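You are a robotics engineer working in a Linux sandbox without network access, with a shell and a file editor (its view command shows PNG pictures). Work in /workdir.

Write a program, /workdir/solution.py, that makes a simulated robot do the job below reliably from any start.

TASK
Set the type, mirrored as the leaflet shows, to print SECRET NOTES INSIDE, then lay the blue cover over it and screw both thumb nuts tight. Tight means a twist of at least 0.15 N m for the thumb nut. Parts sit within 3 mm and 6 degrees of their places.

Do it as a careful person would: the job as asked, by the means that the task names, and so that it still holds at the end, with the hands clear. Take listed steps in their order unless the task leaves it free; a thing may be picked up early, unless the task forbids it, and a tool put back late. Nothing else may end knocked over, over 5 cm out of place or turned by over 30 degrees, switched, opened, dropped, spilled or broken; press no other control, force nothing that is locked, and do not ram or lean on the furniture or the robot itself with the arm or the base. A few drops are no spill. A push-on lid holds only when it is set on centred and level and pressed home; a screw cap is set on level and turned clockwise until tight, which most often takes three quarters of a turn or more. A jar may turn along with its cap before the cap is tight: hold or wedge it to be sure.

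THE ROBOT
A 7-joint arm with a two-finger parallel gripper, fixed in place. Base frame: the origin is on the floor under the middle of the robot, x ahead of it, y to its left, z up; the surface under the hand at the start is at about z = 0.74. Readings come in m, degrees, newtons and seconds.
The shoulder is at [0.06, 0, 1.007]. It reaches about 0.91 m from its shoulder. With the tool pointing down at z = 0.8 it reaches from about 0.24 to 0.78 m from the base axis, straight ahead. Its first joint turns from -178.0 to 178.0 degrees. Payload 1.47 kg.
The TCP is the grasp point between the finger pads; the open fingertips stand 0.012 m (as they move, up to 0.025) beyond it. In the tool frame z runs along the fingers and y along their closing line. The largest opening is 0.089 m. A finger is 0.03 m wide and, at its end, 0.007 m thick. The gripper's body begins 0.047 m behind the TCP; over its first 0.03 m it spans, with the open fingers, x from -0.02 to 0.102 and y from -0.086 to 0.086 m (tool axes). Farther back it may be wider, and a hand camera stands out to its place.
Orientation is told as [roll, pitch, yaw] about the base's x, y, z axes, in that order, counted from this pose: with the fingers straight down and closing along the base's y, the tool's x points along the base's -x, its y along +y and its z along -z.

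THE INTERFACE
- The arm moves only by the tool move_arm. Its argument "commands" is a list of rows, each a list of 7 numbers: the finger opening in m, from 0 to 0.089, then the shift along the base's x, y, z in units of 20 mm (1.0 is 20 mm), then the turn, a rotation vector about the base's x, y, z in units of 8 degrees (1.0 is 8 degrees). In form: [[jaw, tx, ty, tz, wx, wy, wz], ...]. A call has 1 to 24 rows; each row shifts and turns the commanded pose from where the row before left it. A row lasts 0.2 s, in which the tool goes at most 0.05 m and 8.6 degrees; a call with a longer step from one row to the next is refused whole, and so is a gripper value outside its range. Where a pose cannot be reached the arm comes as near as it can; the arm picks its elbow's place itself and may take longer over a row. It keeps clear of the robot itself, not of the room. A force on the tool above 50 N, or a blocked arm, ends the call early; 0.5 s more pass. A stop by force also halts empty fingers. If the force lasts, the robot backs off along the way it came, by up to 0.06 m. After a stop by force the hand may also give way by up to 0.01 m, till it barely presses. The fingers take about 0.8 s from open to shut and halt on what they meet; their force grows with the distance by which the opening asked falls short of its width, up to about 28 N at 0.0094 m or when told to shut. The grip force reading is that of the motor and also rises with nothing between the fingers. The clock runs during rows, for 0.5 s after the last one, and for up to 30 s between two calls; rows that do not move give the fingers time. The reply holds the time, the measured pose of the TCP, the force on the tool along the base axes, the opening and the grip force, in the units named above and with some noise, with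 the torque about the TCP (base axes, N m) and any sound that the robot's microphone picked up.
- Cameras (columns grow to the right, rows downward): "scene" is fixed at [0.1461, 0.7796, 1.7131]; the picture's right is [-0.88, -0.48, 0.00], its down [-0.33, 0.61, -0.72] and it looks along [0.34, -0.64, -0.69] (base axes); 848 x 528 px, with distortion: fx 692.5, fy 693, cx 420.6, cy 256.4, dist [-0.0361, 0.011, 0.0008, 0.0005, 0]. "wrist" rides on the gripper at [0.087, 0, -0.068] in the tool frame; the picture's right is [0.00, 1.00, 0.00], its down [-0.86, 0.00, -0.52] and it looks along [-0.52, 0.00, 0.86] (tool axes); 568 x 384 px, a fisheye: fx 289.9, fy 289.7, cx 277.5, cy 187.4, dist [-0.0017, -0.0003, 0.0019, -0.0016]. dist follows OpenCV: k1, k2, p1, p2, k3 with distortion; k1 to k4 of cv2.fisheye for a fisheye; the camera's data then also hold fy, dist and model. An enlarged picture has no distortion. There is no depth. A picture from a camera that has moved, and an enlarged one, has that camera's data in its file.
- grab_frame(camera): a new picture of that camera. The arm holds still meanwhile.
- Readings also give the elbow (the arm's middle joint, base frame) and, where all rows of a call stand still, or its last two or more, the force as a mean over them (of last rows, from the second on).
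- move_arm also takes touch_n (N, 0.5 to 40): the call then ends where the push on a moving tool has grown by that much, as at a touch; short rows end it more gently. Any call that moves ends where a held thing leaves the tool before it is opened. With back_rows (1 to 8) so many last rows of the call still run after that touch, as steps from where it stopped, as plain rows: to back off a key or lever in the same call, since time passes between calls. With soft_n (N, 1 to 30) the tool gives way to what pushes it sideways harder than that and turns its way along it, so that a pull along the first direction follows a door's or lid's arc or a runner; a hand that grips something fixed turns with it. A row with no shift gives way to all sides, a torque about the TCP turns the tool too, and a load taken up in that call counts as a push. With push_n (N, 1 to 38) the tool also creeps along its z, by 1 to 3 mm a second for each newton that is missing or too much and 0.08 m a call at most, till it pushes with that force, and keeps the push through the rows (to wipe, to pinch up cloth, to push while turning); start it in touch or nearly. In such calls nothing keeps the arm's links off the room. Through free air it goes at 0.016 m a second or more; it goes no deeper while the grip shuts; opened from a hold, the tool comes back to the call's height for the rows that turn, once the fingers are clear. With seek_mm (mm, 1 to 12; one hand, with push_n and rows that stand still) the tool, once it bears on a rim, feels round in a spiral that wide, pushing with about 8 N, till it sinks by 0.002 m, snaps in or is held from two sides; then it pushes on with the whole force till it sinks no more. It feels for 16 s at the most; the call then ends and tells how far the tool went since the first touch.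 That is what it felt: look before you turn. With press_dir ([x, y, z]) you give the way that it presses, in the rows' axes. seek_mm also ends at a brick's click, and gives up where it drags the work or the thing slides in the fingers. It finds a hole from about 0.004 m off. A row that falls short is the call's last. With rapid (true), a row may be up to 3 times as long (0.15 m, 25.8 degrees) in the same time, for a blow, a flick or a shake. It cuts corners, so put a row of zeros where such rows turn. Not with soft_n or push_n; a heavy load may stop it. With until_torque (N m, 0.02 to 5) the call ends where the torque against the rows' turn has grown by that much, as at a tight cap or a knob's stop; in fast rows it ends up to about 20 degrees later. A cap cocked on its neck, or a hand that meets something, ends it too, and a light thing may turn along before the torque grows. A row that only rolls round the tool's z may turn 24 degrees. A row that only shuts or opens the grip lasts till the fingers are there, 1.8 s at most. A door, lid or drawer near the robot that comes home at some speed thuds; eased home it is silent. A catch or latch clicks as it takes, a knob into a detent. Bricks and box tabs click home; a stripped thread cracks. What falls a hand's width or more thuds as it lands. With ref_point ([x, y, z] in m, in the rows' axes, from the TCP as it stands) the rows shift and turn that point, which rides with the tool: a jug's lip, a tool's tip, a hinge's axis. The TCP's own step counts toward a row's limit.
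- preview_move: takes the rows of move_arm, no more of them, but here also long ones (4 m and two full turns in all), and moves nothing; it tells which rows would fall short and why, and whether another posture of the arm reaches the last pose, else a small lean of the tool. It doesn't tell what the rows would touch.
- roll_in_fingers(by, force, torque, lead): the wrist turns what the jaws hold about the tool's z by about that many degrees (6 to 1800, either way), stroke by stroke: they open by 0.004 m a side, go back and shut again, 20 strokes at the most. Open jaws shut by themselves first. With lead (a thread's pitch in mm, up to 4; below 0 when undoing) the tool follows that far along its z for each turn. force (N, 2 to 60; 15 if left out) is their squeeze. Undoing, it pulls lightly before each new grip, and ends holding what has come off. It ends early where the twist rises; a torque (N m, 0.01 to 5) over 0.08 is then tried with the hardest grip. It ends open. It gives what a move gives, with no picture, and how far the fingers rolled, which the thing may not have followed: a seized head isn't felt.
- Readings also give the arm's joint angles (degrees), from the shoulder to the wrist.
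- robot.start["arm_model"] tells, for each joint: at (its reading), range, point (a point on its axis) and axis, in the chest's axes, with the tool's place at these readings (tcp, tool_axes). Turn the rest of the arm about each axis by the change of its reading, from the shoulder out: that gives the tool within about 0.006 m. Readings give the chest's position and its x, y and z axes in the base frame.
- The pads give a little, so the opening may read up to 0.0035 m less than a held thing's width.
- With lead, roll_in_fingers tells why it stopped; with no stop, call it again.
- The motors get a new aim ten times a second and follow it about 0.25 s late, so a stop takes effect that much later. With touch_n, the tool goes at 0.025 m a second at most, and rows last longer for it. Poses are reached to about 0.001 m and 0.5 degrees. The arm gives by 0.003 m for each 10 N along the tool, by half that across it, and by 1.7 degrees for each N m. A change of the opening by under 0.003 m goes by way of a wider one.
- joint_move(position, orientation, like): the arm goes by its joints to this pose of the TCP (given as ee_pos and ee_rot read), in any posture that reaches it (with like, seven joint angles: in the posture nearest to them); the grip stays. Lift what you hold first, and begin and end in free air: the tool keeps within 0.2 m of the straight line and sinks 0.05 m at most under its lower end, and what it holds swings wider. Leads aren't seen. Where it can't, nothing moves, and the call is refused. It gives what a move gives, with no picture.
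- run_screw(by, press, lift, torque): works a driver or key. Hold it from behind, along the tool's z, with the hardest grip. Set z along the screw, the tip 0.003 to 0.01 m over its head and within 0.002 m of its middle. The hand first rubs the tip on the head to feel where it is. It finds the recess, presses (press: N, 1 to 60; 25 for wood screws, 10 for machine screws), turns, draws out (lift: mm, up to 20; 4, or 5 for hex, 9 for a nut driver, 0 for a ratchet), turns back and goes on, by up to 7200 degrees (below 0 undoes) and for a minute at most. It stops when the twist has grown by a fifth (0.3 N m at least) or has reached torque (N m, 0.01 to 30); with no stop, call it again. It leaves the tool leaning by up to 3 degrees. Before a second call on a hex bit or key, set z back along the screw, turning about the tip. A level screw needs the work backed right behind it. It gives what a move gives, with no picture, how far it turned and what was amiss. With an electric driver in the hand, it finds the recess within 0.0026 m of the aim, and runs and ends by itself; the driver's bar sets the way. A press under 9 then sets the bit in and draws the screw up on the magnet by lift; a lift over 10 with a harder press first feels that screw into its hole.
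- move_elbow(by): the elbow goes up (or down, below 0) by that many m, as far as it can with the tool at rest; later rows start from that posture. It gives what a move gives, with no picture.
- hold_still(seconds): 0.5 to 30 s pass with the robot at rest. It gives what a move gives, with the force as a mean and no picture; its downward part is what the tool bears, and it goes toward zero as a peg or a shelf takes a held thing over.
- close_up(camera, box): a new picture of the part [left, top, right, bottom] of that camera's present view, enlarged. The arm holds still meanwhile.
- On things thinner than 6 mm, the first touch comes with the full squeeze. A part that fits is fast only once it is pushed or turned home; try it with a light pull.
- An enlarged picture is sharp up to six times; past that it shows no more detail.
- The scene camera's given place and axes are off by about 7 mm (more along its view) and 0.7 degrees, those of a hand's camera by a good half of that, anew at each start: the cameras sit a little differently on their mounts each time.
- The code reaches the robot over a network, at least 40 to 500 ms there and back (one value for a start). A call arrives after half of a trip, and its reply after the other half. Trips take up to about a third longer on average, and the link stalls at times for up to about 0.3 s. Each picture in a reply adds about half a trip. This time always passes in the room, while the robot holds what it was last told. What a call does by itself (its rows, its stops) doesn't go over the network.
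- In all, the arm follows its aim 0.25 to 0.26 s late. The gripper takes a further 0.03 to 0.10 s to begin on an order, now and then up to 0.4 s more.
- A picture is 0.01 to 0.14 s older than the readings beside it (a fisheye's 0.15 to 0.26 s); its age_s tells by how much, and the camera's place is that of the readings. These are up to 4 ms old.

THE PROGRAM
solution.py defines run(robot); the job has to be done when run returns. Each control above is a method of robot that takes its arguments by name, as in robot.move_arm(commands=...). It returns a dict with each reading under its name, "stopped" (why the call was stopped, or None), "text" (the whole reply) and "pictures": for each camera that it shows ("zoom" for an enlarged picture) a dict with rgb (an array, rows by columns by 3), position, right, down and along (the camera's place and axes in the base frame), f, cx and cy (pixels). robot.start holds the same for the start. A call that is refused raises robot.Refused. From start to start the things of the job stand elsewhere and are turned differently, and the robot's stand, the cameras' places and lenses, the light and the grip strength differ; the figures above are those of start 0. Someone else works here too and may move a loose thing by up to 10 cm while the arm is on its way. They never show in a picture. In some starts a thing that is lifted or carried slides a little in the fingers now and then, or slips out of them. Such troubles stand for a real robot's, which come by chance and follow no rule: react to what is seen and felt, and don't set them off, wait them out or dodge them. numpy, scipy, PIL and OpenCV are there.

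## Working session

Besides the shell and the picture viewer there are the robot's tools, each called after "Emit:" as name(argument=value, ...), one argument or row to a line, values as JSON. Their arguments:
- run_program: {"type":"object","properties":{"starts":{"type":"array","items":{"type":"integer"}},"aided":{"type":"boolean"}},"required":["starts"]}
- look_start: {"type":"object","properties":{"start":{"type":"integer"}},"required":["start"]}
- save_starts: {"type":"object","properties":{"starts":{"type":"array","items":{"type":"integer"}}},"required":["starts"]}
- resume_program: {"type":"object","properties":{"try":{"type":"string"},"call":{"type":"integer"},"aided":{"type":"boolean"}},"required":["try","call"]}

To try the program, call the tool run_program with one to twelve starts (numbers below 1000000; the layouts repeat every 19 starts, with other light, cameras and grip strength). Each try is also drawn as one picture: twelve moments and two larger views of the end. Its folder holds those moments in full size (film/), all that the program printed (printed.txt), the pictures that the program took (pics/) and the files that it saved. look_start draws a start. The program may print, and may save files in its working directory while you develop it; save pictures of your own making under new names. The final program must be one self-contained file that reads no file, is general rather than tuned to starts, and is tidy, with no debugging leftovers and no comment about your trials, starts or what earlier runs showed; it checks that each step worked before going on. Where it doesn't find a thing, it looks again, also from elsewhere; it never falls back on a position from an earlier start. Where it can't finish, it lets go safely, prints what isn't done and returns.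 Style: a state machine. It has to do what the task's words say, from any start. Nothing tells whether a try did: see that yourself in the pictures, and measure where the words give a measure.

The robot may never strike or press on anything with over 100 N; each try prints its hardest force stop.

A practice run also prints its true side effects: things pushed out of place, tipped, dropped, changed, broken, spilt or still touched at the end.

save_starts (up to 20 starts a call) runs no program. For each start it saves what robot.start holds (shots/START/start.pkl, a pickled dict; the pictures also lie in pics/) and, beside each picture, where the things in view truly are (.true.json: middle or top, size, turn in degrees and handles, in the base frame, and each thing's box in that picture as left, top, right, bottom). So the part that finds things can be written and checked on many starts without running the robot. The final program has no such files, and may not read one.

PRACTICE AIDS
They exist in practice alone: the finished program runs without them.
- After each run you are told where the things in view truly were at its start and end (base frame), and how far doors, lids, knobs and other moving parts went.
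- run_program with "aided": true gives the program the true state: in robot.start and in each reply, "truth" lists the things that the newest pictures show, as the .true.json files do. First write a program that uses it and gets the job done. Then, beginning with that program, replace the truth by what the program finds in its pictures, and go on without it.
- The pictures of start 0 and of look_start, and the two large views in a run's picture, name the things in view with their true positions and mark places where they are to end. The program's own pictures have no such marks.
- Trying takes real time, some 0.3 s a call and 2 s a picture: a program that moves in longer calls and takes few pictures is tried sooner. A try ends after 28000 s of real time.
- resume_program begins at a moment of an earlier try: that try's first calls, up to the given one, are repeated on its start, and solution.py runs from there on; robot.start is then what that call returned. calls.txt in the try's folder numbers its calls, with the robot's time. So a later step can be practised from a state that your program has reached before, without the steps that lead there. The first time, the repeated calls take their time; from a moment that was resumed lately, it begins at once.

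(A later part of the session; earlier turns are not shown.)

```bash
cd /workdir && cat src/b_vision.py
```

```text
# ---------------------------------------------------------------- pictures

def pixels(lens, rays):
    """Pixels of rays given in the camera's axes; a whole wrist picture is a fisheye's."""
    if lens.get("model") == "fisheye":
        radius = np.hypot(rays[..., 0], rays[..., 1]) + 1e-12
        angle = np.arctan2(radius, rays[..., 2])
        gain = angle * np.polyval([*lens["dist"][::-1], 1.0], angle ** 2) / radius
    else:
        gain = 1 / np.maximum(rays[..., 2], 1e-3)
    return (rays[..., :2] * gain[..., None] * [lens["f"], lens.get("fy", lens["f"])]
            + [lens["cx"], lens["cy"]])


class View:
    """A wrist picture with its camera, corrected for how the camera really sits."""

    def __init__(self, picture, opening, mount, white):
        self.picture = picture
        rgb = cv2.GaussianBlur(np.asarray(picture["rgb"], np.float32) / white, (0, 0), 0.6)
        self.grey = rgb.mean(2)
        self.light = self.grey / (cv2.GaussianBlur(self.grey, (0, 0), 15) + 12)
        self.tint = rgb[..., 0] - rgb[..., 2]
        self.warmth = self.tint / (rgb[..., 0] + rgb[..., 2] + 16)
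        self.blue = np.clip(-self.warmth, 0, None)
        u, _, vt = np.linalg.svd([picture["right"], picture["down"], picture["along"]])
        self.given_axes = u @ vt
        self.hand = np.eye(4)
        self.hand[:3, :3] = self.given_axes.T @ CAMERA_AXES
        self.hand[:3, 3] = picture["position"] - self.hand[:3, :3] @ CAMERA_AT
        self.set_mount(mount)
        self.clear = np.ones(self.grey.shape, np.float32)
        for box in hand_boxes(opening)[:6]:
            self.hide(apply(self.hand, corners(box + [[-0.001], [0.001]])))

    def set_mount(self, mount):
        self.axes = Rotation.from_rotvec(mount[3:]).as_matrix() @ self.given_axes
        self.eye = np.asarray(self.picture["position"]) + mount[:3] @ self.given_axes

    def project(self, points):
        return pixels(self.picture, (np.asarray(points) - self.eye) @ self.axes.T)

    def scale(self, point):
        """Pixels for each m at that point."""
        return self.picture["f"] / np.linalg.norm(point - self.eye, axis=-1)

    def silhouette(self, points):
        mask = np.zeros(self.grey.shape, np.uint8)
        hull = cv2.convexHull(np.round(self.project(points) * 8).astype(np.int32))
        return cv2.fillConvexPoly(mask, hull, 1, shift=3) > 0

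    def hide(self, points):
        """Mark what a convex thing with these corners covers."""
        self.clear[self.silhouette(points)] = 0

    def sample(self, channel, points):
        return read(channel, self.project(points))

    def sees(self, points):
        return self.sample(self.clear, points) > 0.99

    def chart(self, channel, middle, half, step):
        """A channel and its clear part as seen from straight above, x to the right, y down."""
        line = np.arange(-round(half / step), round(half / step) + 1) * step
        points = np.stack([*np.meshgrid(line, line), np.zeros((len(line),) * 2)], -1) + middle
        uv = self.project(points).astype(np.float32)
        return (cv2.remap(channel, uv, None, cv2.INTER_LINEAR, borderMode=cv2.BORDER_REPLICATE),
                cv2.remap(self.clear, uv, None, cv2.INTER_LINEAR) > 0.99, points)

    def footprint(self, z):
        """Middle and half width of what an enlarged picture shows at that height."""
        lens = self.picture
        height, width = self.grey.shape
        rays = np.c_[(grid([0, width], [0, height]) - [lens["cx"], lens["cy"]]) / lens["f"],
                     np.ones(4)] @ self.axes
        rays[:, 2] = np.minimum(rays[:, 2], -0.5 * np.hypot(rays[:, 0], rays[:, 1]))
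        ground = self.eye + rays * ((z - self.eye[2]) / rays[:, 2:])
        return (ground.min(0) + ground.max(0)) / 2, np.ptp(ground, axis=0).max() / 2


def read(channel, uv):
    return map_coordinates(channel, [uv[..., 1], uv[..., 0]], order=1)


# ---------------------------------------------------------------- fitting outlines

def sides(half, z, middle=(0.0, 0.0), spacing=0.005):
    """Points on a level rectangle, each with its outward direction."""
    edges = []
    for axis, sign in itertools.product((0, 1), (1, -1)):
        count = int(2 * half[1 - axis] / spacing)
        part = np.zeros((count, 2, 3))
        part[:, 0] = (*middle, z)
        part[:, 0, axis] += sign * half[axis]
        part[:, 0, 1 - axis] += np.linspace(-1, 1, count) * (half[1 - axis] - 0.003)
        part[:, 1, axis] = sign
        edges.append(part)
    return np.concatenate(edges)


def facing(view, pose, edges):
    """How squarely the wall under each edge faces the camera, below 0 if it is turned away."""
    sight = apply(inverse(pose), view.eye) - edges[:, 0]
    return (sight * edges[:, 1]).sum(1) / np.linalg.norm(sight, axis=1)


def inward(edges):
    return edges * [[1], [-1]]


def lowered_walls(view, pose, edges, thickness):
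    """The silhouette of a slab: its lower edge where its wall is seen, else its upper one."""
    edges = edges.copy()
    edges[facing(view, pose, edges) > 0, 0, 2] -= thickness
    return edges


PLATE_RIM = sides(PLATE_HALF, PLATE_TOP)
PLATE_FACE = sides(np.subtract(PLATE_HALF, 0.0002), PLATE_TOP)
CELL_RIMS = np.concatenate([sides(CELL_HALF, PLATE_TOP, (x, y), 0.0045) for _, x, y in CELLS])


def plate_edges(view, pose):
    """The plate's edges that show well from here, with the direction in which it gets lighter."""
    scale = view.scale(place_of(pose))
    return np.concatenate([lowered_walls(view, pose, PLATE_RIM, PLATE_TOP),
                           inward(PLATE_FACE)[facing(view, pose, PLATE_FACE) * scale > 300],
                           CELL_RIMS[facing(view, pose, CELL_RIMS) * scale < -420]])


@cache
def cover_rim():
    body, tab = sides(COVER_BODY, COVER_THICK), sides(COVER_TAB, COVER_THICK)
    slots = [sides((0.011 * len(word) - 0.0015, 0.0105), COVER_THICK, (0, (1 - row) * 0.037))
             for row, word in enumerate(LINES)]
    return np.concatenate([body[abs(body[:, 0, 1]) > COVER_TAB[1] + 0.002],
                           tab[abs(tab[:, 0, 0]) > COVER_BODY[0] + 0.002], *map(inward, slots)])


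def cover_edges(view, pose):
    return inward(lowered_walls(view, pose, cover_rim(), COVER_THICK))


def nut_edges(view, pose):
    rim = np.stack([circle(NUT_RADIUS - 0.0003, NUT_HEIGHT - 0.0005, 72), circle(1, 0, 72)], 1)
    return inward(lowered_walls(view, pose, rim, NUT_HEIGHT - 0.001))


def trace(view, channel, pose, edges, reach, contrast):
    """Find each edge across its direction; gives the points found, their pixels and normals."""
    points, rising = apply(pose, edges[:, 0]), edges[:, 1] @ pose[:3, :3].T
    uv = view.project(points)
    along = view.project(points + 1e-4 * np.cross(pose[:3, 2], rising)) - uv
    along /= np.linalg.norm(along, axis=1, keepdims=True)
    normal = along[:, ::-1] * [-1, 1]
    normal *= np.sign(((view.project(points + 1e-4 * rising) - uv) * normal).sum(1))[:, None]
    reach = max(2.0, reach * view.scale(place_of(pose)))
    steps = np.arange(-reach, reach + 0.01, 0.25)
    line = uv[:, None] + steps[:, None] * normal[:, None]
    profile = sum(read(channel, line + k * along[:, None]) for k in (-1.5, 0, 1.5)) / 3
    slope = gaussian_filter1d(np.gradient(profile, steps, axis=1), 2, axis=1)
    seen = (read(view.clear, line) > 0.99).all(1)
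    peak = slope.argmax(1).clip(1, len(steps) - 2)
    a, b, c = (slope[np.arange(len(peak)), peak + k] for k in (-1, 0, 1))
    offset = steps[peak] + 0.25 * np.clip(0.5 * (a - c) / (a - 2 * b + c - 1e-9), -1, 1)
    good = seen & (b > contrast) & (peak > 1) & (peak < len(steps) - 2)
    return edges[good, 0], (uv + offset[:, None] * normal)[good], normal[good], seen.sum()


def misfit(view, pose, found):
    points, uv, normal, _ = found
    return ((view.project(apply(pose, points)) - uv) * normal).sum(1)


def nudged(pose, change, freedoms):
    """The pose moved in its own axes; freedoms 0 to 5 are x, y, z, roll, pitch and yaw."""
    full = np.zeros(6)
    full[list(freedoms)] = change
    return pose @ frame(full[:3] / 1000, *full[:2:-1])


LEVEL, FREE = (0, 1, 5), (0, 1, 2, 3, 4, 5)


def fit_edges(view, channel, pose, edges_of, freedoms, reaches, contrast=0.02, slack=0.0003):
    """Fit a thing's edges; gives its pose, the share of its edges that fit and what was found."""
    for reach in reaches:
        found = trace(view, channel, pose, edges_of(view, pose), reach, contrast)
        if len(found[0]) < 12:
            return pose, 0.0, found
        tolerance = max(0.7, slack * view.scale(place_of(pose)))
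        change = least_squares(
            lambda x: np.r_[misfit(view, nudged(pose, x, freedoms), found), 0.05 * x],
            np.zeros(len(freedoms)), loss="cauchy", f_scale=tolerance * max(0.5, reach / 0.003)).x
        pose = nudged(pose, change, freedoms)
    return pose, (abs(misfit(view, pose, found)) < tolerance).sum() / found[3], found


def search(view, channel, edges, z, middle, half, yaws, step=0.002):
    """The level pose at which a flat outline best matches the picture."""
    image, clear, points = view.chart(channel, (*middle[:2], z + edges[0, 0, 2]), half, step)
    slopes = np.stack(np.gradient(cv2.GaussianBlur(image, (0, 0), 1.5))[::-1], -1)
    slopes /= np.linalg.norm(slopes, axis=-1, keepdims=True) + 0.015
    slopes *= cv2.erode(clear.astype(np.uint8), np.ones((7, 7)))[..., None]
    size = int(np.linalg.norm(edges[:, 0, :2], axis=1).max() / step) + 2
    best = (-1.0, None)
    for yaw in yaws:
        turned = apply(frame(yaw=yaw), edges)
        column, row = np.round(turned[:, 0, :2] / step).astype(int).T + size
        stencil = np.zeros((2 * size + 1, 2 * size + 1, 2), np.float32)
        stencil[row, column] = turned[:, 1, :2] / len(edges)
        score = sum(cv2.filter2D(slopes[..., k], -1, stencil[..., k],
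                                 borderType=cv2.BORDER_CONSTANT) for k in (0, 1))
        if score.max() > best[0]:
            best = (score.max(), frame((*points.reshape(-1, 3)[score.argmax(), :2], z), yaw))
    return best[1], best[0]


# ---------------------------------------------------------------- finding the things

def find_plate(view, table, middle, half, yaw=-90.0, spread=90):
    yaws = yaw + np.arange(-spread, spread + 1, 2)
    return search(view, view.light, PLATE_RIM, table, middle, half, yaws)


def plate_support(view, pose):
    """The share of the plate's edges that are seen where they should be, lengthwise or across."""
    edges, shares = plate_edges(view, pose), []
    for axis in (0, 1):
        found = trace(view, view.light, pose, edges[edges[:, 1, axis] != 0], 0.0012, 0.02)
        near = abs(misfit(view, pose, found)) < max(0.8, 0.0005 * view.scale(place_of(pose)))
        shares.append(near.sum() / max(found[3], 10))
    return min(shares)


def fit_plate(view, near):
    """The plate's pose, a few mm from that one at most, and how well the picture supports it."""
    best = (near, 0.0)
    starts = [(near, (0.0012, 0.001))] + [(near @ frame((x, y, 0)), (0.0035, 0.002, 0.001))
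                                          for x in (0, 0.004, -0.004) for y in (0, 0.004, -0.004)]
    for start, reaches in starts:
        pose = fit_edges(view, view.light, start, plate_edges, LEVEL, reaches)[0]
        support = plate_support(view, pose)
        if support > best[1] + 0.05:
            best = (pose, support)
        if best[1] > 0.8:
            break
    return best


def find_cover(view, z, middle, half):
    return search(view, view.blue, inward(cover_rim()), z, middle, half, np.arange(-180, 0, 2.5))


def find_leaflet(view, table):
    """The middle of the leaflet's lower edge, by its blue figure and the panel around that."""
    def is_blue(x, y):
        return (((abs(x) < 0.136) & (abs(y - 0.179) < 0.089) | (abs(x) < 0.192) & (abs(y - 0.179) < 0.032))
                & (np.hypot(abs(x) - 0.167, y - 0.179) > 0.021))

    spots = grid(np.linspace(-0.21, 0.21, 29), np.linspace(0.06, 0.29, 16), [0.0])
    wanted = is_blue(spots[:, 0], spots[:, 1]).astype(float)
    wanted = (wanted - wanted.mean()) / np.linalg.norm(wanted - wanted.mean())
    blue = cv2.morphologyEx((view.blue > 0.2).astype(np.float32), cv2.MORPH_CLOSE, np.ones((31, 31)))
    blue = cv2.GaussianBlur(blue, (0, 0), 3)
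    best = (0.5, None)
    slope = frame(roll=90 - LEAFLET_LEAN)
    places = grid(np.arange(0.6, 1.05, 0.015), np.arange(-0.5, 0.5, 0.015), [table])
    for yaw in range(-110, -69, 5):
        seen = view.sample(blue, places[:, None] + apply(frame(yaw=yaw) @ slope, spots))
        score = seen @ wanted / (np.linalg.norm(seen - seen.mean(1, keepdims=True), axis=1) + 1)
        if score.max() > best[0]:
            best = (score.max(), frame(places[score.argmax()], yaw))
    if best[1] is None:
        return None
    panel = apply(slope, sides((0.197, 0.095), 0.0, (0, 0.178), 0.01))
    pose, share, _ = fit_edges(view, view.light, best[1], lambda *_: panel, LEVEL,
                               (0.02, 0.012, 0.006, 0.004), slack=0.003)
    log("leaflet fit", place_of(pose), yaw_of(pose), share)  #DBG
    return pose if share > 0.5 else best[1]


@cache
def glyph(letter, blur):
    """The letter as a picture of ink, 0.1 mm to the pixel, with y running down."""
    ink = np.zeros((241, 241), np.uint8)
    outlines = [np.array(part.split(), np.int32).reshape(-1, 2) + 120
                for part in GLYPHS[letter].split("|")]
    return cv2.GaussianBlur(cv2.fillPoly(ink, outlines, 1).astype(np.float32), (0, 0), blur)


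def unit(values):
    values = values - values.mean(-1, keepdims=True)
    return values / (np.linalg.norm(values, axis=-1, keepdims=True) + 1e-9)


BLOT = grid(*[np.linspace(-0.011, 0.011, 29)] * 2, [0.0])
FACE = grid(np.linspace(-0.0068, 0.0068, 28), np.linspace(-0.008, 0.008, 33), [LETTER_HEIGHT])
SHADING = np.linalg.qr(np.transpose([(FACE[:, 0] / 0.007) ** i * (FACE[:, 1] / 0.008) ** j
                                     for i in range(3) for j in range(3 - i)]))[0]
PROBES = np.diag([0.2, 0.2, 1.5])


def ink_at(letter, points, blur=3):
    return read(glyph(letter, blur), points[..., :2] * 1e4 + 120)


@cache
def blot_shapes():
    """Each letter at every turn around its centre of ink."""
    names, shapes = [], []
    for letter in GLYPHS:
        ink = ink_at(letter, BLOT)
        centre = ink @ BLOT / ink.sum()
        for yaw in range(0, 180 if letter in SAME_BOTH_WAYS else 360, 6):
            names.append((letter, yaw, centre))
            shapes.append(unit(ink_at(letter, apply(frame(centre, -yaw), BLOT))))
    return names, np.array(shapes)


def letter_misfit(view, letter, pose):
    """A function that tells, for poses near this one, what the letter leaves unexplained of the
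    block's top. The letter is raised, so its walls show, and the light on it is uneven."""
    sight = FACE - apply(inverse(pose), view.eye)
    blur = max(2, round(1e4 / view.scale(apply(pose, FACE[0]))))
    ink = np.max([ink_at(letter, FACE - sight / sight[:, 2:] * depth, blur)
                  for depth in (0, 0.0004, 0.0008)], 0)
    lettered = np.linalg.qr(np.c_[SHADING * (1 - ink)[:, None], ink])[0]

    def rest(poses):
        seen = view.sample(view.grey, np.array([apply(pose, FACE) for pose in poses]))
        plain = seen - seen @ SHADING @ SHADING.T
        left = np.where((plain @ ink)[:, None] < 0, seen - seen @ lettered @ lettered.T, plain)
        grain = np.full((len(seen), 1), 20.0)
        return np.c_[left, grain] / np.linalg.norm(np.c_[plain, grain], axis=1, keepdims=True)
    return rest


def likeness_of(rest):
    return np.sqrt(max(0.0, 1 - (rest ** 2).sum()))


def fit_letter(view, letter, pose):
    """Fit a standing block by the letter on its top; gives the pose and the likeness, 1 at best."""
    rest = letter_misfit(view, letter, pose)
    nearby = [shifted(pose, by) for by in grid(*[np.linspace(-0.0018, 0.0018, 5)] * 2, [0.0])]
    pose = nearby[(rest(nearby) ** 2).sum(1).argmin()]
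    probes = [nudged(np.eye(4), change, LEVEL) for change in np.r_[np.zeros((1, 3)), PROBES, -PROBES]]
    for _ in range(6):
        left = rest(pose @ probes)
        change = np.linalg.lstsq((left[1:4] - left[4:]).T / 2, -left[0], rcond=None)[0]
        pose = nudged(pose, np.clip(change, -3, 3) @ PROBES, LEVEL)
    return pose, likeness_of(rest([pose]))


@dataclass
class Thing:
    kind: str
    pose: np.ndarray
    score: float = 0.0


def block_corners(pose):
    return apply(pose, np.concatenate([corners(FOOT), corners(STEM), corners(RUBBER)]))


def is_wooden(view, pose):
    """Whether wood shows where the block's flanks would, as far as they can be seen."""
    top = view.silhouette(apply(pose, corners(RUBBER) * [1.1, 1.1, 1]))
    flanks = view.silhouette(block_corners(pose)) & (view.clear > 0) & ~top
    if view.blue[top].mean() > 0.06:
        return False
    return flanks.sum() < 0.3 * top.sum() or np.mean(view.warmth[flanks] > 0.12) > 0.6


def read_letter(view, blot, centre, table):
    """The block that best explains a dark blot around that centre, or None."""
    names, shapes = blot_shapes()
    likeness = shapes @ unit(blot)
    tried, fits = [], []
    for index in np.argsort(-likeness)[:30]:
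        letter, yaw, ink = names[index]
        if likeness[index] < max(0.7, likeness.max() - 0.1):
            break
        if all(letter != other or abs(wrap(yaw - turn)) > 30 for other, turn in tried):
            tried.append((letter, yaw))
            guess = frame((*centre[:2], table), yaw) @ frame(-ink)
            fits.append(Thing(letter, *fit_letter(view, letter, guess)))
    return max(fits, key=lambda fit: fit.score, default=None)


def find_blocks(view, table):
    """The blocks that stand on the table, each with its letter."""
    step = 0.0004
    area = view.footprint(table + LETTER_HEIGHT)
    grey, clear, points = view.chart(view.grey, *area, step)
    wood = cv2.blur(np.float32(view.chart(view.warmth, *area, step)[0] > 0.15), (65, 65))
    paper = cv2.dilate(cv2.GaussianBlur(grey, (0, 0), 1), np.ones((21, 21)))
    blocks = []
    for darker in (0.6, 0.45, 0.72):
        count, labels, stats, centres = cv2.connectedComponentsWithStats(
            np.uint8((grey < darker * paper) & clear), connectivity=4)
        for label in range(1, count):
            width, height, size = stats[label, 2:] * [step, step, step ** 2]
            column, row = centres[label].astype(int)
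            centre = points[row, column]
            if (not (30e-6 < size < 160e-6 and 0.010 < max(width, height) < 0.021)
                    or wood[row, column] < 0.02
                    or any(apart(frame(centre), block.pose) < 0.012 for block in blocks)):
                continue
            spots = np.round(BLOT[:, :2] / step + centres[label]).astype(int).clip(0, len(grey) - 1)
            block = read_letter(view, 1.0 * (labels[spots[:, 1], spots[:, 0]] == label), centre, table)
            if (block and block.score > 0.89 and view.sees(apply(block.pose, FACE[::5])).all()
                    and is_wooden(view, block.pose)):
                blocks.append(block)
    return blocks


def nut_corners(pose):
    return apply(pose, np.r_[circle(NUT_RADIUS, 0), circle(NUT_RADIUS, NUT_HEIGHT)])


def find_nuts(view, z):
    """The nuts that lie at that height: round, of the right size, yellow and with a hole."""
    step = 0.001
    warmth, clear, points = view.chart(view.warmth, *view.footprint(z + NUT_HEIGHT), step)
    radius = np.hypot(*np.mgrid[-24:25, -24:25]) * step
    rim, around = (0.010 < radius) & (radius < 0.013), (0.018 < radius) & (radius < 0.024)
    score = cv2.filter2D(np.clip(warmth, 0, 0.9) * clear, -1, rim / rim.sum() - around / around.sum())
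    peaks = (score > 0.2) & (score == cv2.dilate(score, np.ones((21, 21))))
    nuts = []
    for centre in points[peaks]:
        pose, share, _ = fit_edges(view, view.warmth, frame((*centre[:2], z)), nut_edges, (0, 1),
                                   (0.005, 0.003, 0.002), contrast=0.01, slack=0.0007)
        if view.sees(nut_corners(pose)).all():
            brass = np.percentile(view.warmth[view.silhouette(nut_corners(pose))], 90)
            beside = view.sample(view.warmth, apply(pose, circle(0.027, NUT_HEIGHT / 2)))
            if (brass > 0.5 and share > 0.4 or share > 0.9) and np.mean(beside > 0.4) < 0.2:
                nuts.append(Thing("nut", pose, share))
    return nuts


def fit_held_block(view, letter, expected):
    """Where a block sits in the fingers, by its letter and the edges of its foot and rubber.
    One picture doesn't tell how low it hangs, so its foot keeps the height that is expected."""
    rest = letter_misfit(view, letter, view.hand @ expected)
    taps = np.linspace(-2, 2, 9)
    weights = taps * np.exp(-taps ** 2 / 2) / 2.3
    edges = np.array([(FOOT[0][0] + FOOT_BEVEL, 0, 0), (RUBBER[0][0], 0, RUBBER[0][2])])
    edges = edges[:, None, None] + grid([0.0], np.linspace(-0.006, 0.006, 7), [0.0])

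    wood = np.median(view.sample(view.tint, apply(view.hand @ expected, edges[0, 0] + (0.001, 0, 0.016))))
    tint = view.tint / max(2 * wood, 40)

    def pose_of(x):
        return frame((x[0] / 1000, np.clip(x[1], -0.3, 0.3) / 1000, expected[2, 3]), pitch=2 * x[2])

    def parts(x, blur=0.0002):
        pose = view.hand @ pose_of(x)
        lines = edges + taps[:, None, None] * blur * np.array([0.7, 0, 0.7])
        foot, rubber = view.sample(tint, apply(pose, lines)).mean(2) @ weights
        return likeness_of(rest([pose])), foot, -rubber

    def cost(x, blur):
        return -np.dot(parts(x, blur), (1, 1.5, 0.7))

    def refine(x):
        for blur in (0.0006, 0.0002):
            simplex = x + np.r_[np.zeros((1, 3)), np.eye(3)] * blur * 1000
            x = minimize(cost, x, (blur,), "Nelder-Mead",
                         options={"initial_simplex": simplex, "xatol": 0.02, "fatol": 1e-4}).x
        return x

    trials = [np.array([top - 1.1 * pitch, 0.0, pitch]) + [expected[0, 3] * 1000, 0, 0]
              for top in np.arange(-10, 10.1, 0.8) for pitch in np.arange(-10, 10.1, 1.0)]
    best = min(map(refine, sorted(trials, key=lambda x: cost(x, 0.0007))[:3]),
               key=lambda x: cost(x, 0.0002))
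    likeness, foot, _ = parts(best)
    log("held", (best * [1, 1, 2] - [expected[0, 3] * 1000, 0, 0]).round(2), np.round(parts(best), 3))  #DBG
    return pose_of(best) if likeness > 0.55 and foot > 0.06 else None


def calibrate(views, plate, mount):
    """Fit how the camera sits and where the plate lies to pictures from several sides."""
    found = []
    for view in views:
        pose, _ = find_plate(view, plate[2, 3], place_of(plate), 0.16, yaw_of(plate), 8)
        found.append(fit_edges(view, view.light, pose, plate_edges, FREE, (0.004, 0.003, 0.002))[2])

    def residuals(x):
        for view in views:
            view.set_mount(x[:6] / 1000)
        pose = nudged(plate, x[6:], (0, 1, 2, 5))
        return np.concatenate([misfit(view, pose, edges) for view, edges in zip(views, found)])

    x = np.r_[mount * 1000, np.zeros(4)]
    for scale, reach in ((5.0, 0.003), (1.0, 0.002), (0.4, 0.0015), (0.4, 0.0015)):
        x = least_squares(lambda x: np.r_[residuals(x), 0.02 * x], x, loss="cauchy", f_scale=scale).x
        residuals(x)
        pose = nudged(plate, x[6:], (0, 1, 2, 5))
        found = [trace(view, view.light, pose, plate_edges(view, pose), reach, 0.02) for view in views]
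    shares = [(abs(misfit(view, pose, edges)) < 0.7).sum() / max(edges[3], 60)
              for view, edges in zip(views, found)]
    log("calibration", x.round(2), np.round(shares, 2), [e[3] for e in found], place_of(pose).round(5), yaw_of(pose))  #DBG
    return x[:6] / 1000, pose, min(shares)
```

```bash
cd /workdir && cat src/c_arm.py src/d_world.py
```

```text
# ---------------------------------------------------------------- the arm

class Arm:
    """Moves and pictures. It keeps the measured pose, and the aim from which rows count."""

    def __init__(self, robot):
        self.robot = robot
        self.lens = robot.start["pictures"]["wrist"]
        self.mount = np.zeros(6)
        self.white = np.ones(3, np.float32)
        self.bias = np.zeros(3)
        self.jaw = OPEN
        self.calls = 0  #DBG
        self.note(robot.start)

    def note(self, reply, aim=None):
        """Take in a reply; False if the call was stopped or fell short."""
        self.reply = reply
        roll, pitch, yaw = reply["ee_rot"]
        self.pose = frame(reply["ee_pos"] + self.bias, yaw, pitch, roll)
        self.width = reply["width"]
        done = not reply["stopped"] and "out of reach" not in reply["text"]
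        self.aim = aim if done and aim is not None else self.pose
        extra = [l[:150] for l in reply['text'].split('\n') if not l.startswith(('time', 'ee_', 'contact_f', 'ft_t', 'width', 'finger_f', 'joint', 'elbow', 'chest', 'mean force'))]  #DBG
        log('   #%d' % self.calls, 't', reply['time'], place_of(self.pose), reply['ee_rot'], 'e', ((place_of(self.pose) - place_of(self.aim)) * 1000).round(1), 'F', reply['contact_force'], 'Tz', reply['ft_torque'][2], 'w', reply['width'], 'q', [round(q) for q in reply['joint angles']], *extra); self.calls += 1  #DBG
        return done

    def send(self, rows, **options):
        """Run rows of (shift, turn); False if they were stopped or fell short."""
        for first in range(0, len(rows), 24):
            aim, commands = self.aim.copy(), []
            for shift, turn in rows[first:first + 24]:
                aim[:3, 3] += shift
                aim[:3, :3] = Rotation.from_rotvec(turn, degrees=True).as_matrix() @ aim[:3, :3]
                commands.append([float(x) for x in (self.jaw, *shift / 0.02, *turn / 8)])
            reply = self.robot.move_arm(commands=commands, **options)
            if not self.note(reply, None if "push_n" in options else aim):
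                return False
        return True

    def follow(self, poses, rest=0, **options):
        rows = []
        for shift, turn in map(step_from, [self.aim] + poses, poses):
            count = int(max(np.linalg.norm(shift) / 0.049, np.linalg.norm(turn) / 8.5)) + 1
            rows += [(shift / count, turn / count)] * count
        done = self.send(rows + [STILL] * rest, **options)
        if done and rest:
            self.aim = shifted(self.aim, 0.2 * (place_of(self.pose) - place_of(self.aim)))
        return done

    def go(self, goal, rest=0, **options):
        return self.follow(between(self.aim, goal), rest, **options)

    def feel(self, goal, force=5.0, stride=0.005, rest=0):
        """Go slowly and stop at a touch; False if something was touched."""
        return self.follow(between(self.aim, goal, stride), rest, touch_n=force)

    def lower(self, by, force, stride=0.0025):
        """Go straight down and stop at a touch; False if something was touched."""
        count = int(by / stride) + 1
        return self.send([(-by / count * UP, np.zeros(3))] * count, touch_n=force)

    def seek(self, width, force=8.0):
        """Bear down and feel round, that many mm wide; False if it felt to no end."""
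        return not self.send([STILL] * 3, push_n=force, seek_mm=width, press_dir=[0.0, 0.0, -1.0])

    def roll(self, by, stride=24.0, **options):
        """Turn about the tool's own axis, below 0 clockwise; False if that was stopped."""
        count = int(abs(by) / (stride - 0.1)) + 1
        return self.send([(np.zeros(3), by / count * self.aim[:3, 2])] * count, **options)

    def settle(self, goal, tolerance=0.0003, tries=5, turn_tolerance=0.3):
        """Work off the little that the joints' friction leaves of a move."""
        for _ in range(tries):
            shift, turn = step_from(self.pose, goal)
            there = np.hypot(*shift[:2]) < tolerance and abs(shift[2]) < 0.0008
            if there and abs(turn).max() < turn_tolerance or np.linalg.norm(shift) > 0.01:
                break
            turn = np.clip(turn, -4, 4) * (abs(turn) > turn_tolerance / 2)
            self.send([(0.6 * shift, 0.8 * turn), STILL])

    def jump(self, goal):
        """Go by the joints, into the posture with the elbow up."""
        like = [azimuth(place_of(goal)), 20, 0, 100, 0, 70, 180 - twist_of(goal)]
        self.note(self.robot.joint_move(
            position=[float(x) for x in place_of(goal) - self.bias],
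            orientation=[0.0, float(pitch_of(goal)), float(yaw_of(goal))],
            like=[float(x) for x in like]), goal)
        self.send([STILL])

    def mind_elbow(self, limit):
        """Bring the elbow back up if it has swung farther aside than that."""
        wrist = apply(self.pose, WRIST_BACK * UP)
        aside = frame(yaw=azimuth(wrist))[:3, 1] @ (self.reply["elbow"] - SHOULDER)
        if abs(aside) > limit:
            self.note(self.robot.move_elbow(by=0.2))

    def is_tangled(self):
        """Whether the wrist has turned over or the first joints work against each other."""
        angles = self.reply["joint angles"]
        return angles[5] < 0 or abs(angles[4]) > 100 or abs(angles[2]) > 100

    def grip(self, jaw):
        self.jaw = jaw
        self.send([STILL])
        return self.width

    def look(self, point=None, half=142):
        """A whole wrist picture, or an enlarged one of half that many pixels around a point."""
        if point is None:
            picture = self.robot.grab_frame(camera="wrist")["pictures"]["wrist"]
        else:
            ray = CAMERA_AXES @ (apply(inverse(self.pose), point) - CAMERA_AT)
            size = np.array(self.lens["rgb"].shape[1::-1])
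            middle = np.clip(pixels(self.lens, ray), half, size - half)
            box = [int(x) for x in (*(middle - half), *(middle + half))]
            picture = self.robot.close_up(camera="wrist", box=box)["pictures"]["zoom"]
        view = View(picture, self.width, self.mount, self.white)
        off = place_of(view.hand) - place_of(self.pose)
        log('   #%d picture' % self.calls, 'off', (off * 1000).round(1), 'opening', self.width); self.calls += 1  #DBG
        self.bias = self.bias + 0.3 * np.clip(off, -0.001, 0.001)
        return view


# ---------------------------------------------------------------- what lies where, and how to take it

def solid(box, spacing=0.004):
    return grid(*[np.linspace(low, high, int((high - low) / spacing) + 2) for low, high in zip(*box)])


def slab(half, low, high, spacing=0.005):
    return solid(((-half[0], -half[1], low), (half[0], half[1], high)), spacing)


BLOCK_SOLID = np.r_[solid(FOOT), solid((STEM[0], (*STEM[1][:2], LETTER_HEIGHT)))]
NUT_SOLID = np.concatenate([circle(r, z) for r in (0.007, NUT_RADIUS) for z in (0, 0.006, NUT_HEIGHT)])
PLATE_SOLID = np.concatenate([slab(PLATE_HALF, 0.008, PLATE_TOP), *(
    slab((0.004, 0.004), PLATE_TOP, STUD_TOP) + (x, 0, 0) for x in (STUD_X, -STUD_X))])
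COVER_SOLID = np.r_[slab(COVER_BODY, 0, COVER_THICK), slab(COVER_TAB, 0, COVER_THICK)]
REST_SOLID = slab((0.06, 0.065), -0.008, 0)


def tent(leaflet):
    """Points of the leaflet's face and of the back that props it up."""
    face = apply(frame(roll=90 - LEAFLET_LEAN), grid(np.linspace(-LEAFLET_HALF, LEAFLET_HALF, 44),
                                                     np.linspace(0, LEAFLET_SLOPE, 32), [0.0]))
    return apply(leaflet, np.r_[face, face * [1, -1, 1] + [0, 2 * face[:, 1].max(), 0]])


def gap(hand, opening, points):
    """The least distance between the hand and these points."""
    local = apply(inverse(hand), points)
    local = local[(abs(local[:, :2]) < 0.15).all(1)]
    boxes = hand_boxes(opening)
    outside = np.maximum(boxes[:, :1] - local, local - boxes[:, 1:]).clip(0)
    return np.linalg.norm(outside, axis=-1).min(initial=0.05)


@dataclass
class Grasp:
    """A hand pose, the opening on the way in, the width to expect, and whether the thing can go
    to its place like that or has to be put down and taken anew."""
    hand: np.ndarray
    opening: float
    width: float
    final: bool


def corner_grasp(pose, yaw, pitch, ahead, height, width):
    """The hand, pitched, with its lowest fingertip corner so far past the thing's axis."""
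    side = -1 if pitch < 0 else 1
    return (frame(place_of(pose), yaw) @ frame((side * ahead, 0, height), pitch=pitch)
            @ frame((-side * 0.015, 0, fingertip(width))))


PITCHES = (0, 15, -15, 25, 35, 45, 55)


def block_grasps(block):
    """Ways to take a standing block, the better ones first."""
    for skew, lift in itertools.product((0, 15, -15), (0.0, 0.006)):
        for pitch, quarter in itertools.product(PITCHES, (0, 2, 1, 3)):
            width = 2 * STEM[1][1 - quarter % 2]
            hand = corner_grasp(block.pose, yaw_of(block.pose) + 90 * quarter + skew, pitch,
                                0.011 * (1 - abs(pitch) / 45), lift + (0.0105 if pitch else 0.0126), width)
            right_way = quarter == 0 or quarter == 2 and block.kind in SAME_BOTH_WAYS
            yield Grasp(hand, width + (0.019 if skew else 0.014), width,
                        right_way and not (skew or lift or pitch))


def nut_grasps(nut):
    """Ways to take a nut that lies flat, the better ones first."""
    for pitch, twist in itertools.product(PITCHES, sorted(range(30, 331, 15), key=lambda t: abs(t - 200))):
        width = 2 * NUT_RADIUS
        hand = corner_grasp(nut.pose, azimuth(place_of(nut.pose)) + twist, pitch,
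                            0.003 if pitch else 0.015, 0.002, width)
        yield Grasp(hand, 0.04, width, not pitch)


def cover_grasps(cover):
    """Ways to take the cover by a tab, with the camera above it, the better ones first."""
    for pitch, turn in itertools.product((0, 12, -12, 24), (0, 180)):
        tab = cover.pose @ frame(yaw=turn) @ frame((0.094, 0, 0))
        width = 2 * COVER_TAB[1]
        yield Grasp(corner_grasp(tab, yaw_of(tab), pitch, 0.015, -0.002 - 0.008 * np.sin(np.radians(abs(pitch))), width),
                    0.056, width, True)


class World:
    """What is known of the table."""

    def __init__(self):
        self.table = 0.74
        self.plate = self.rest = None
        self.leaflet = np.zeros((0, 3))
        self.things = []
        self.ground = []
        self.set_cells = []
        self.type = []

    def cell(self, index):
        return self.plate @ frame((*CELLS[index][1:], CELL_FLOOR))

    def stud(self, side):
        return self.plate @ frame((side * STUD_X, 0, 0))

    def loose(self, kind):
        return [thing for thing in self.things if thing.kind == kind]

    def forget(self, thing):
        self.things = [other for other in self.things if other is not thing]

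    def learn(self, things):
        """Take note of things that were seen; they replace what was thought to be there."""
        for thing in things:
            self.things = [old for old in self.things if apart(old.pose, thing.pose) > 0.016
                           and not old.kind == thing.kind == "cover"] + [thing]
            self.ground.append(place_of(thing.pose)[:2])

    def obstacles(self, but=None):
        clouds = [self.leaflet, apply(self.plate, PLATE_SOLID)]
        clouds += [apply(self.cell(index), BLOCK_SOLID) for index in self.set_cells]
        shapes = {"nut": NUT_SOLID, "cover": COVER_SOLID}
        clouds += [apply(thing.pose, shapes.get(thing.kind, BLOCK_SOLID))
                   for thing in self.things if thing is not but]
        if self.rest is not None and not (but and but.kind == "cover"):
            clouds.append(apply(self.rest, REST_SOLID))
        return np.concatenate(clouds)

    def has_room(self, hand, opening, obstacles, margin=0.003):
        """Whether the hand can come down to that pose and leave it again."""
        poses = [raised(hand, by) for by in (0, 0.02, APPROACH)]
        return (all(reachable(pose) for pose in poses)
                and all(gap(pose, opening, self.leaflet) > 0.008 for pose in poses)
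                and all(gap(pose, opening, obstacles) > margin for pose in poses[:2]))

    def grasp_for(self, thing, margin=0.003):
        obstacles = self.obstacles(but=thing)
        ways = {"nut": nut_grasps, "cover": cover_grasps}.get(thing.kind, block_grasps)
        return next((grasp for grasp in ways(thing)
                     if self.has_room(grasp.hand, grasp.opening, obstacles, margin)), None)

    def free_places(self, near):
        """Places among the work, where there is table, that have room around them."""
        area = cv2.convexHull(np.float32(self.ground + list(apply(self.plate, PLATE_RIM[::9, 0])[:, :2])) * 1000)
        spots = grid(np.arange(0.36, 0.75, 0.015), np.arange(-0.6, 0.6, 0.015))
        spots = spots[[cv2.pointPolygonTest(area, tuple(spot * 1000), True) > -10 for spot in spots]]
        room = cKDTree(self.obstacles()[:, :2]).query(spots)[0]
        cost = np.linalg.norm(spots - near[:2], axis=1) - 8 * np.minimum(room, 0.055)
        return [np.r_[spot, self.table] for spot in spots[np.argsort(cost)][room[np.argsort(cost)] > 0.025]]

    def parking(self, kind, hold, opening, near):
        """A hand pose that puts the held thing down where it can be taken the right way."""
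        obstacles = self.obstacles()
        for spot in self.free_places(near):
            for twist in (180, 225, 135, 270, 90):
                pose = frame(spot, azimuth(spot) + twist)
                hand = pose @ inverse(hold)
                if 50 < twist_of(hand) < 310 and self.has_room(hand, opening, obstacles, 0.008):
                    again = self.grasp_for(Thing(kind, pose), 0.008)
                    if again and again.final and reachable(shifted(again.hand, 0.03 * spot * [1, 1, 0])):
                        return hand
        return None

    def gate(self, pose):
        """A pose near this one at which the arm has room to move by its joints."""
        place = place_of(pose)
        place[:2] *= min(1, GATE_REACH / np.hypot(*place[:2]))
        place[2] = max(place[2], self.table + GATE_HEIGHT)
        return frame(place, azimuth(place) + twist_of(pose), pitch_of(pose))

    def route(self, start, goal, opening):
        """Hand poses from here to there, above the things and clear of the leaflet."""
        lifted = raised(start, max(0, self.table + CARRY - start[2, 3]))
        hub = np.r_[0.52, np.clip((start[1, 3] + goal[1, 3]) / 2, -0.25, 0.25), max(lifted[2, 3], goal[2, 3])]
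        hubs = [frame(hub, azimuth(hub) + twist_of(end), pitch_of(end)) for end in (start, goal)]
        for stops in ([], hubs[:1], hubs[1:], hubs):
            stops = [lifted, *stops, goal]
            poses = [pose for a, b in zip(stops, stops[1:]) for pose in between(a, b)]
            if all(reachable(pose, 0.008, 10) and gap(pose, opening, self.leaflet) > 0.008 for pose in poses[:-1]):
                break
        return (between(start, lifted) if lifted[2, 3] > start[2, 3] + 0.002 else []) + poses
```

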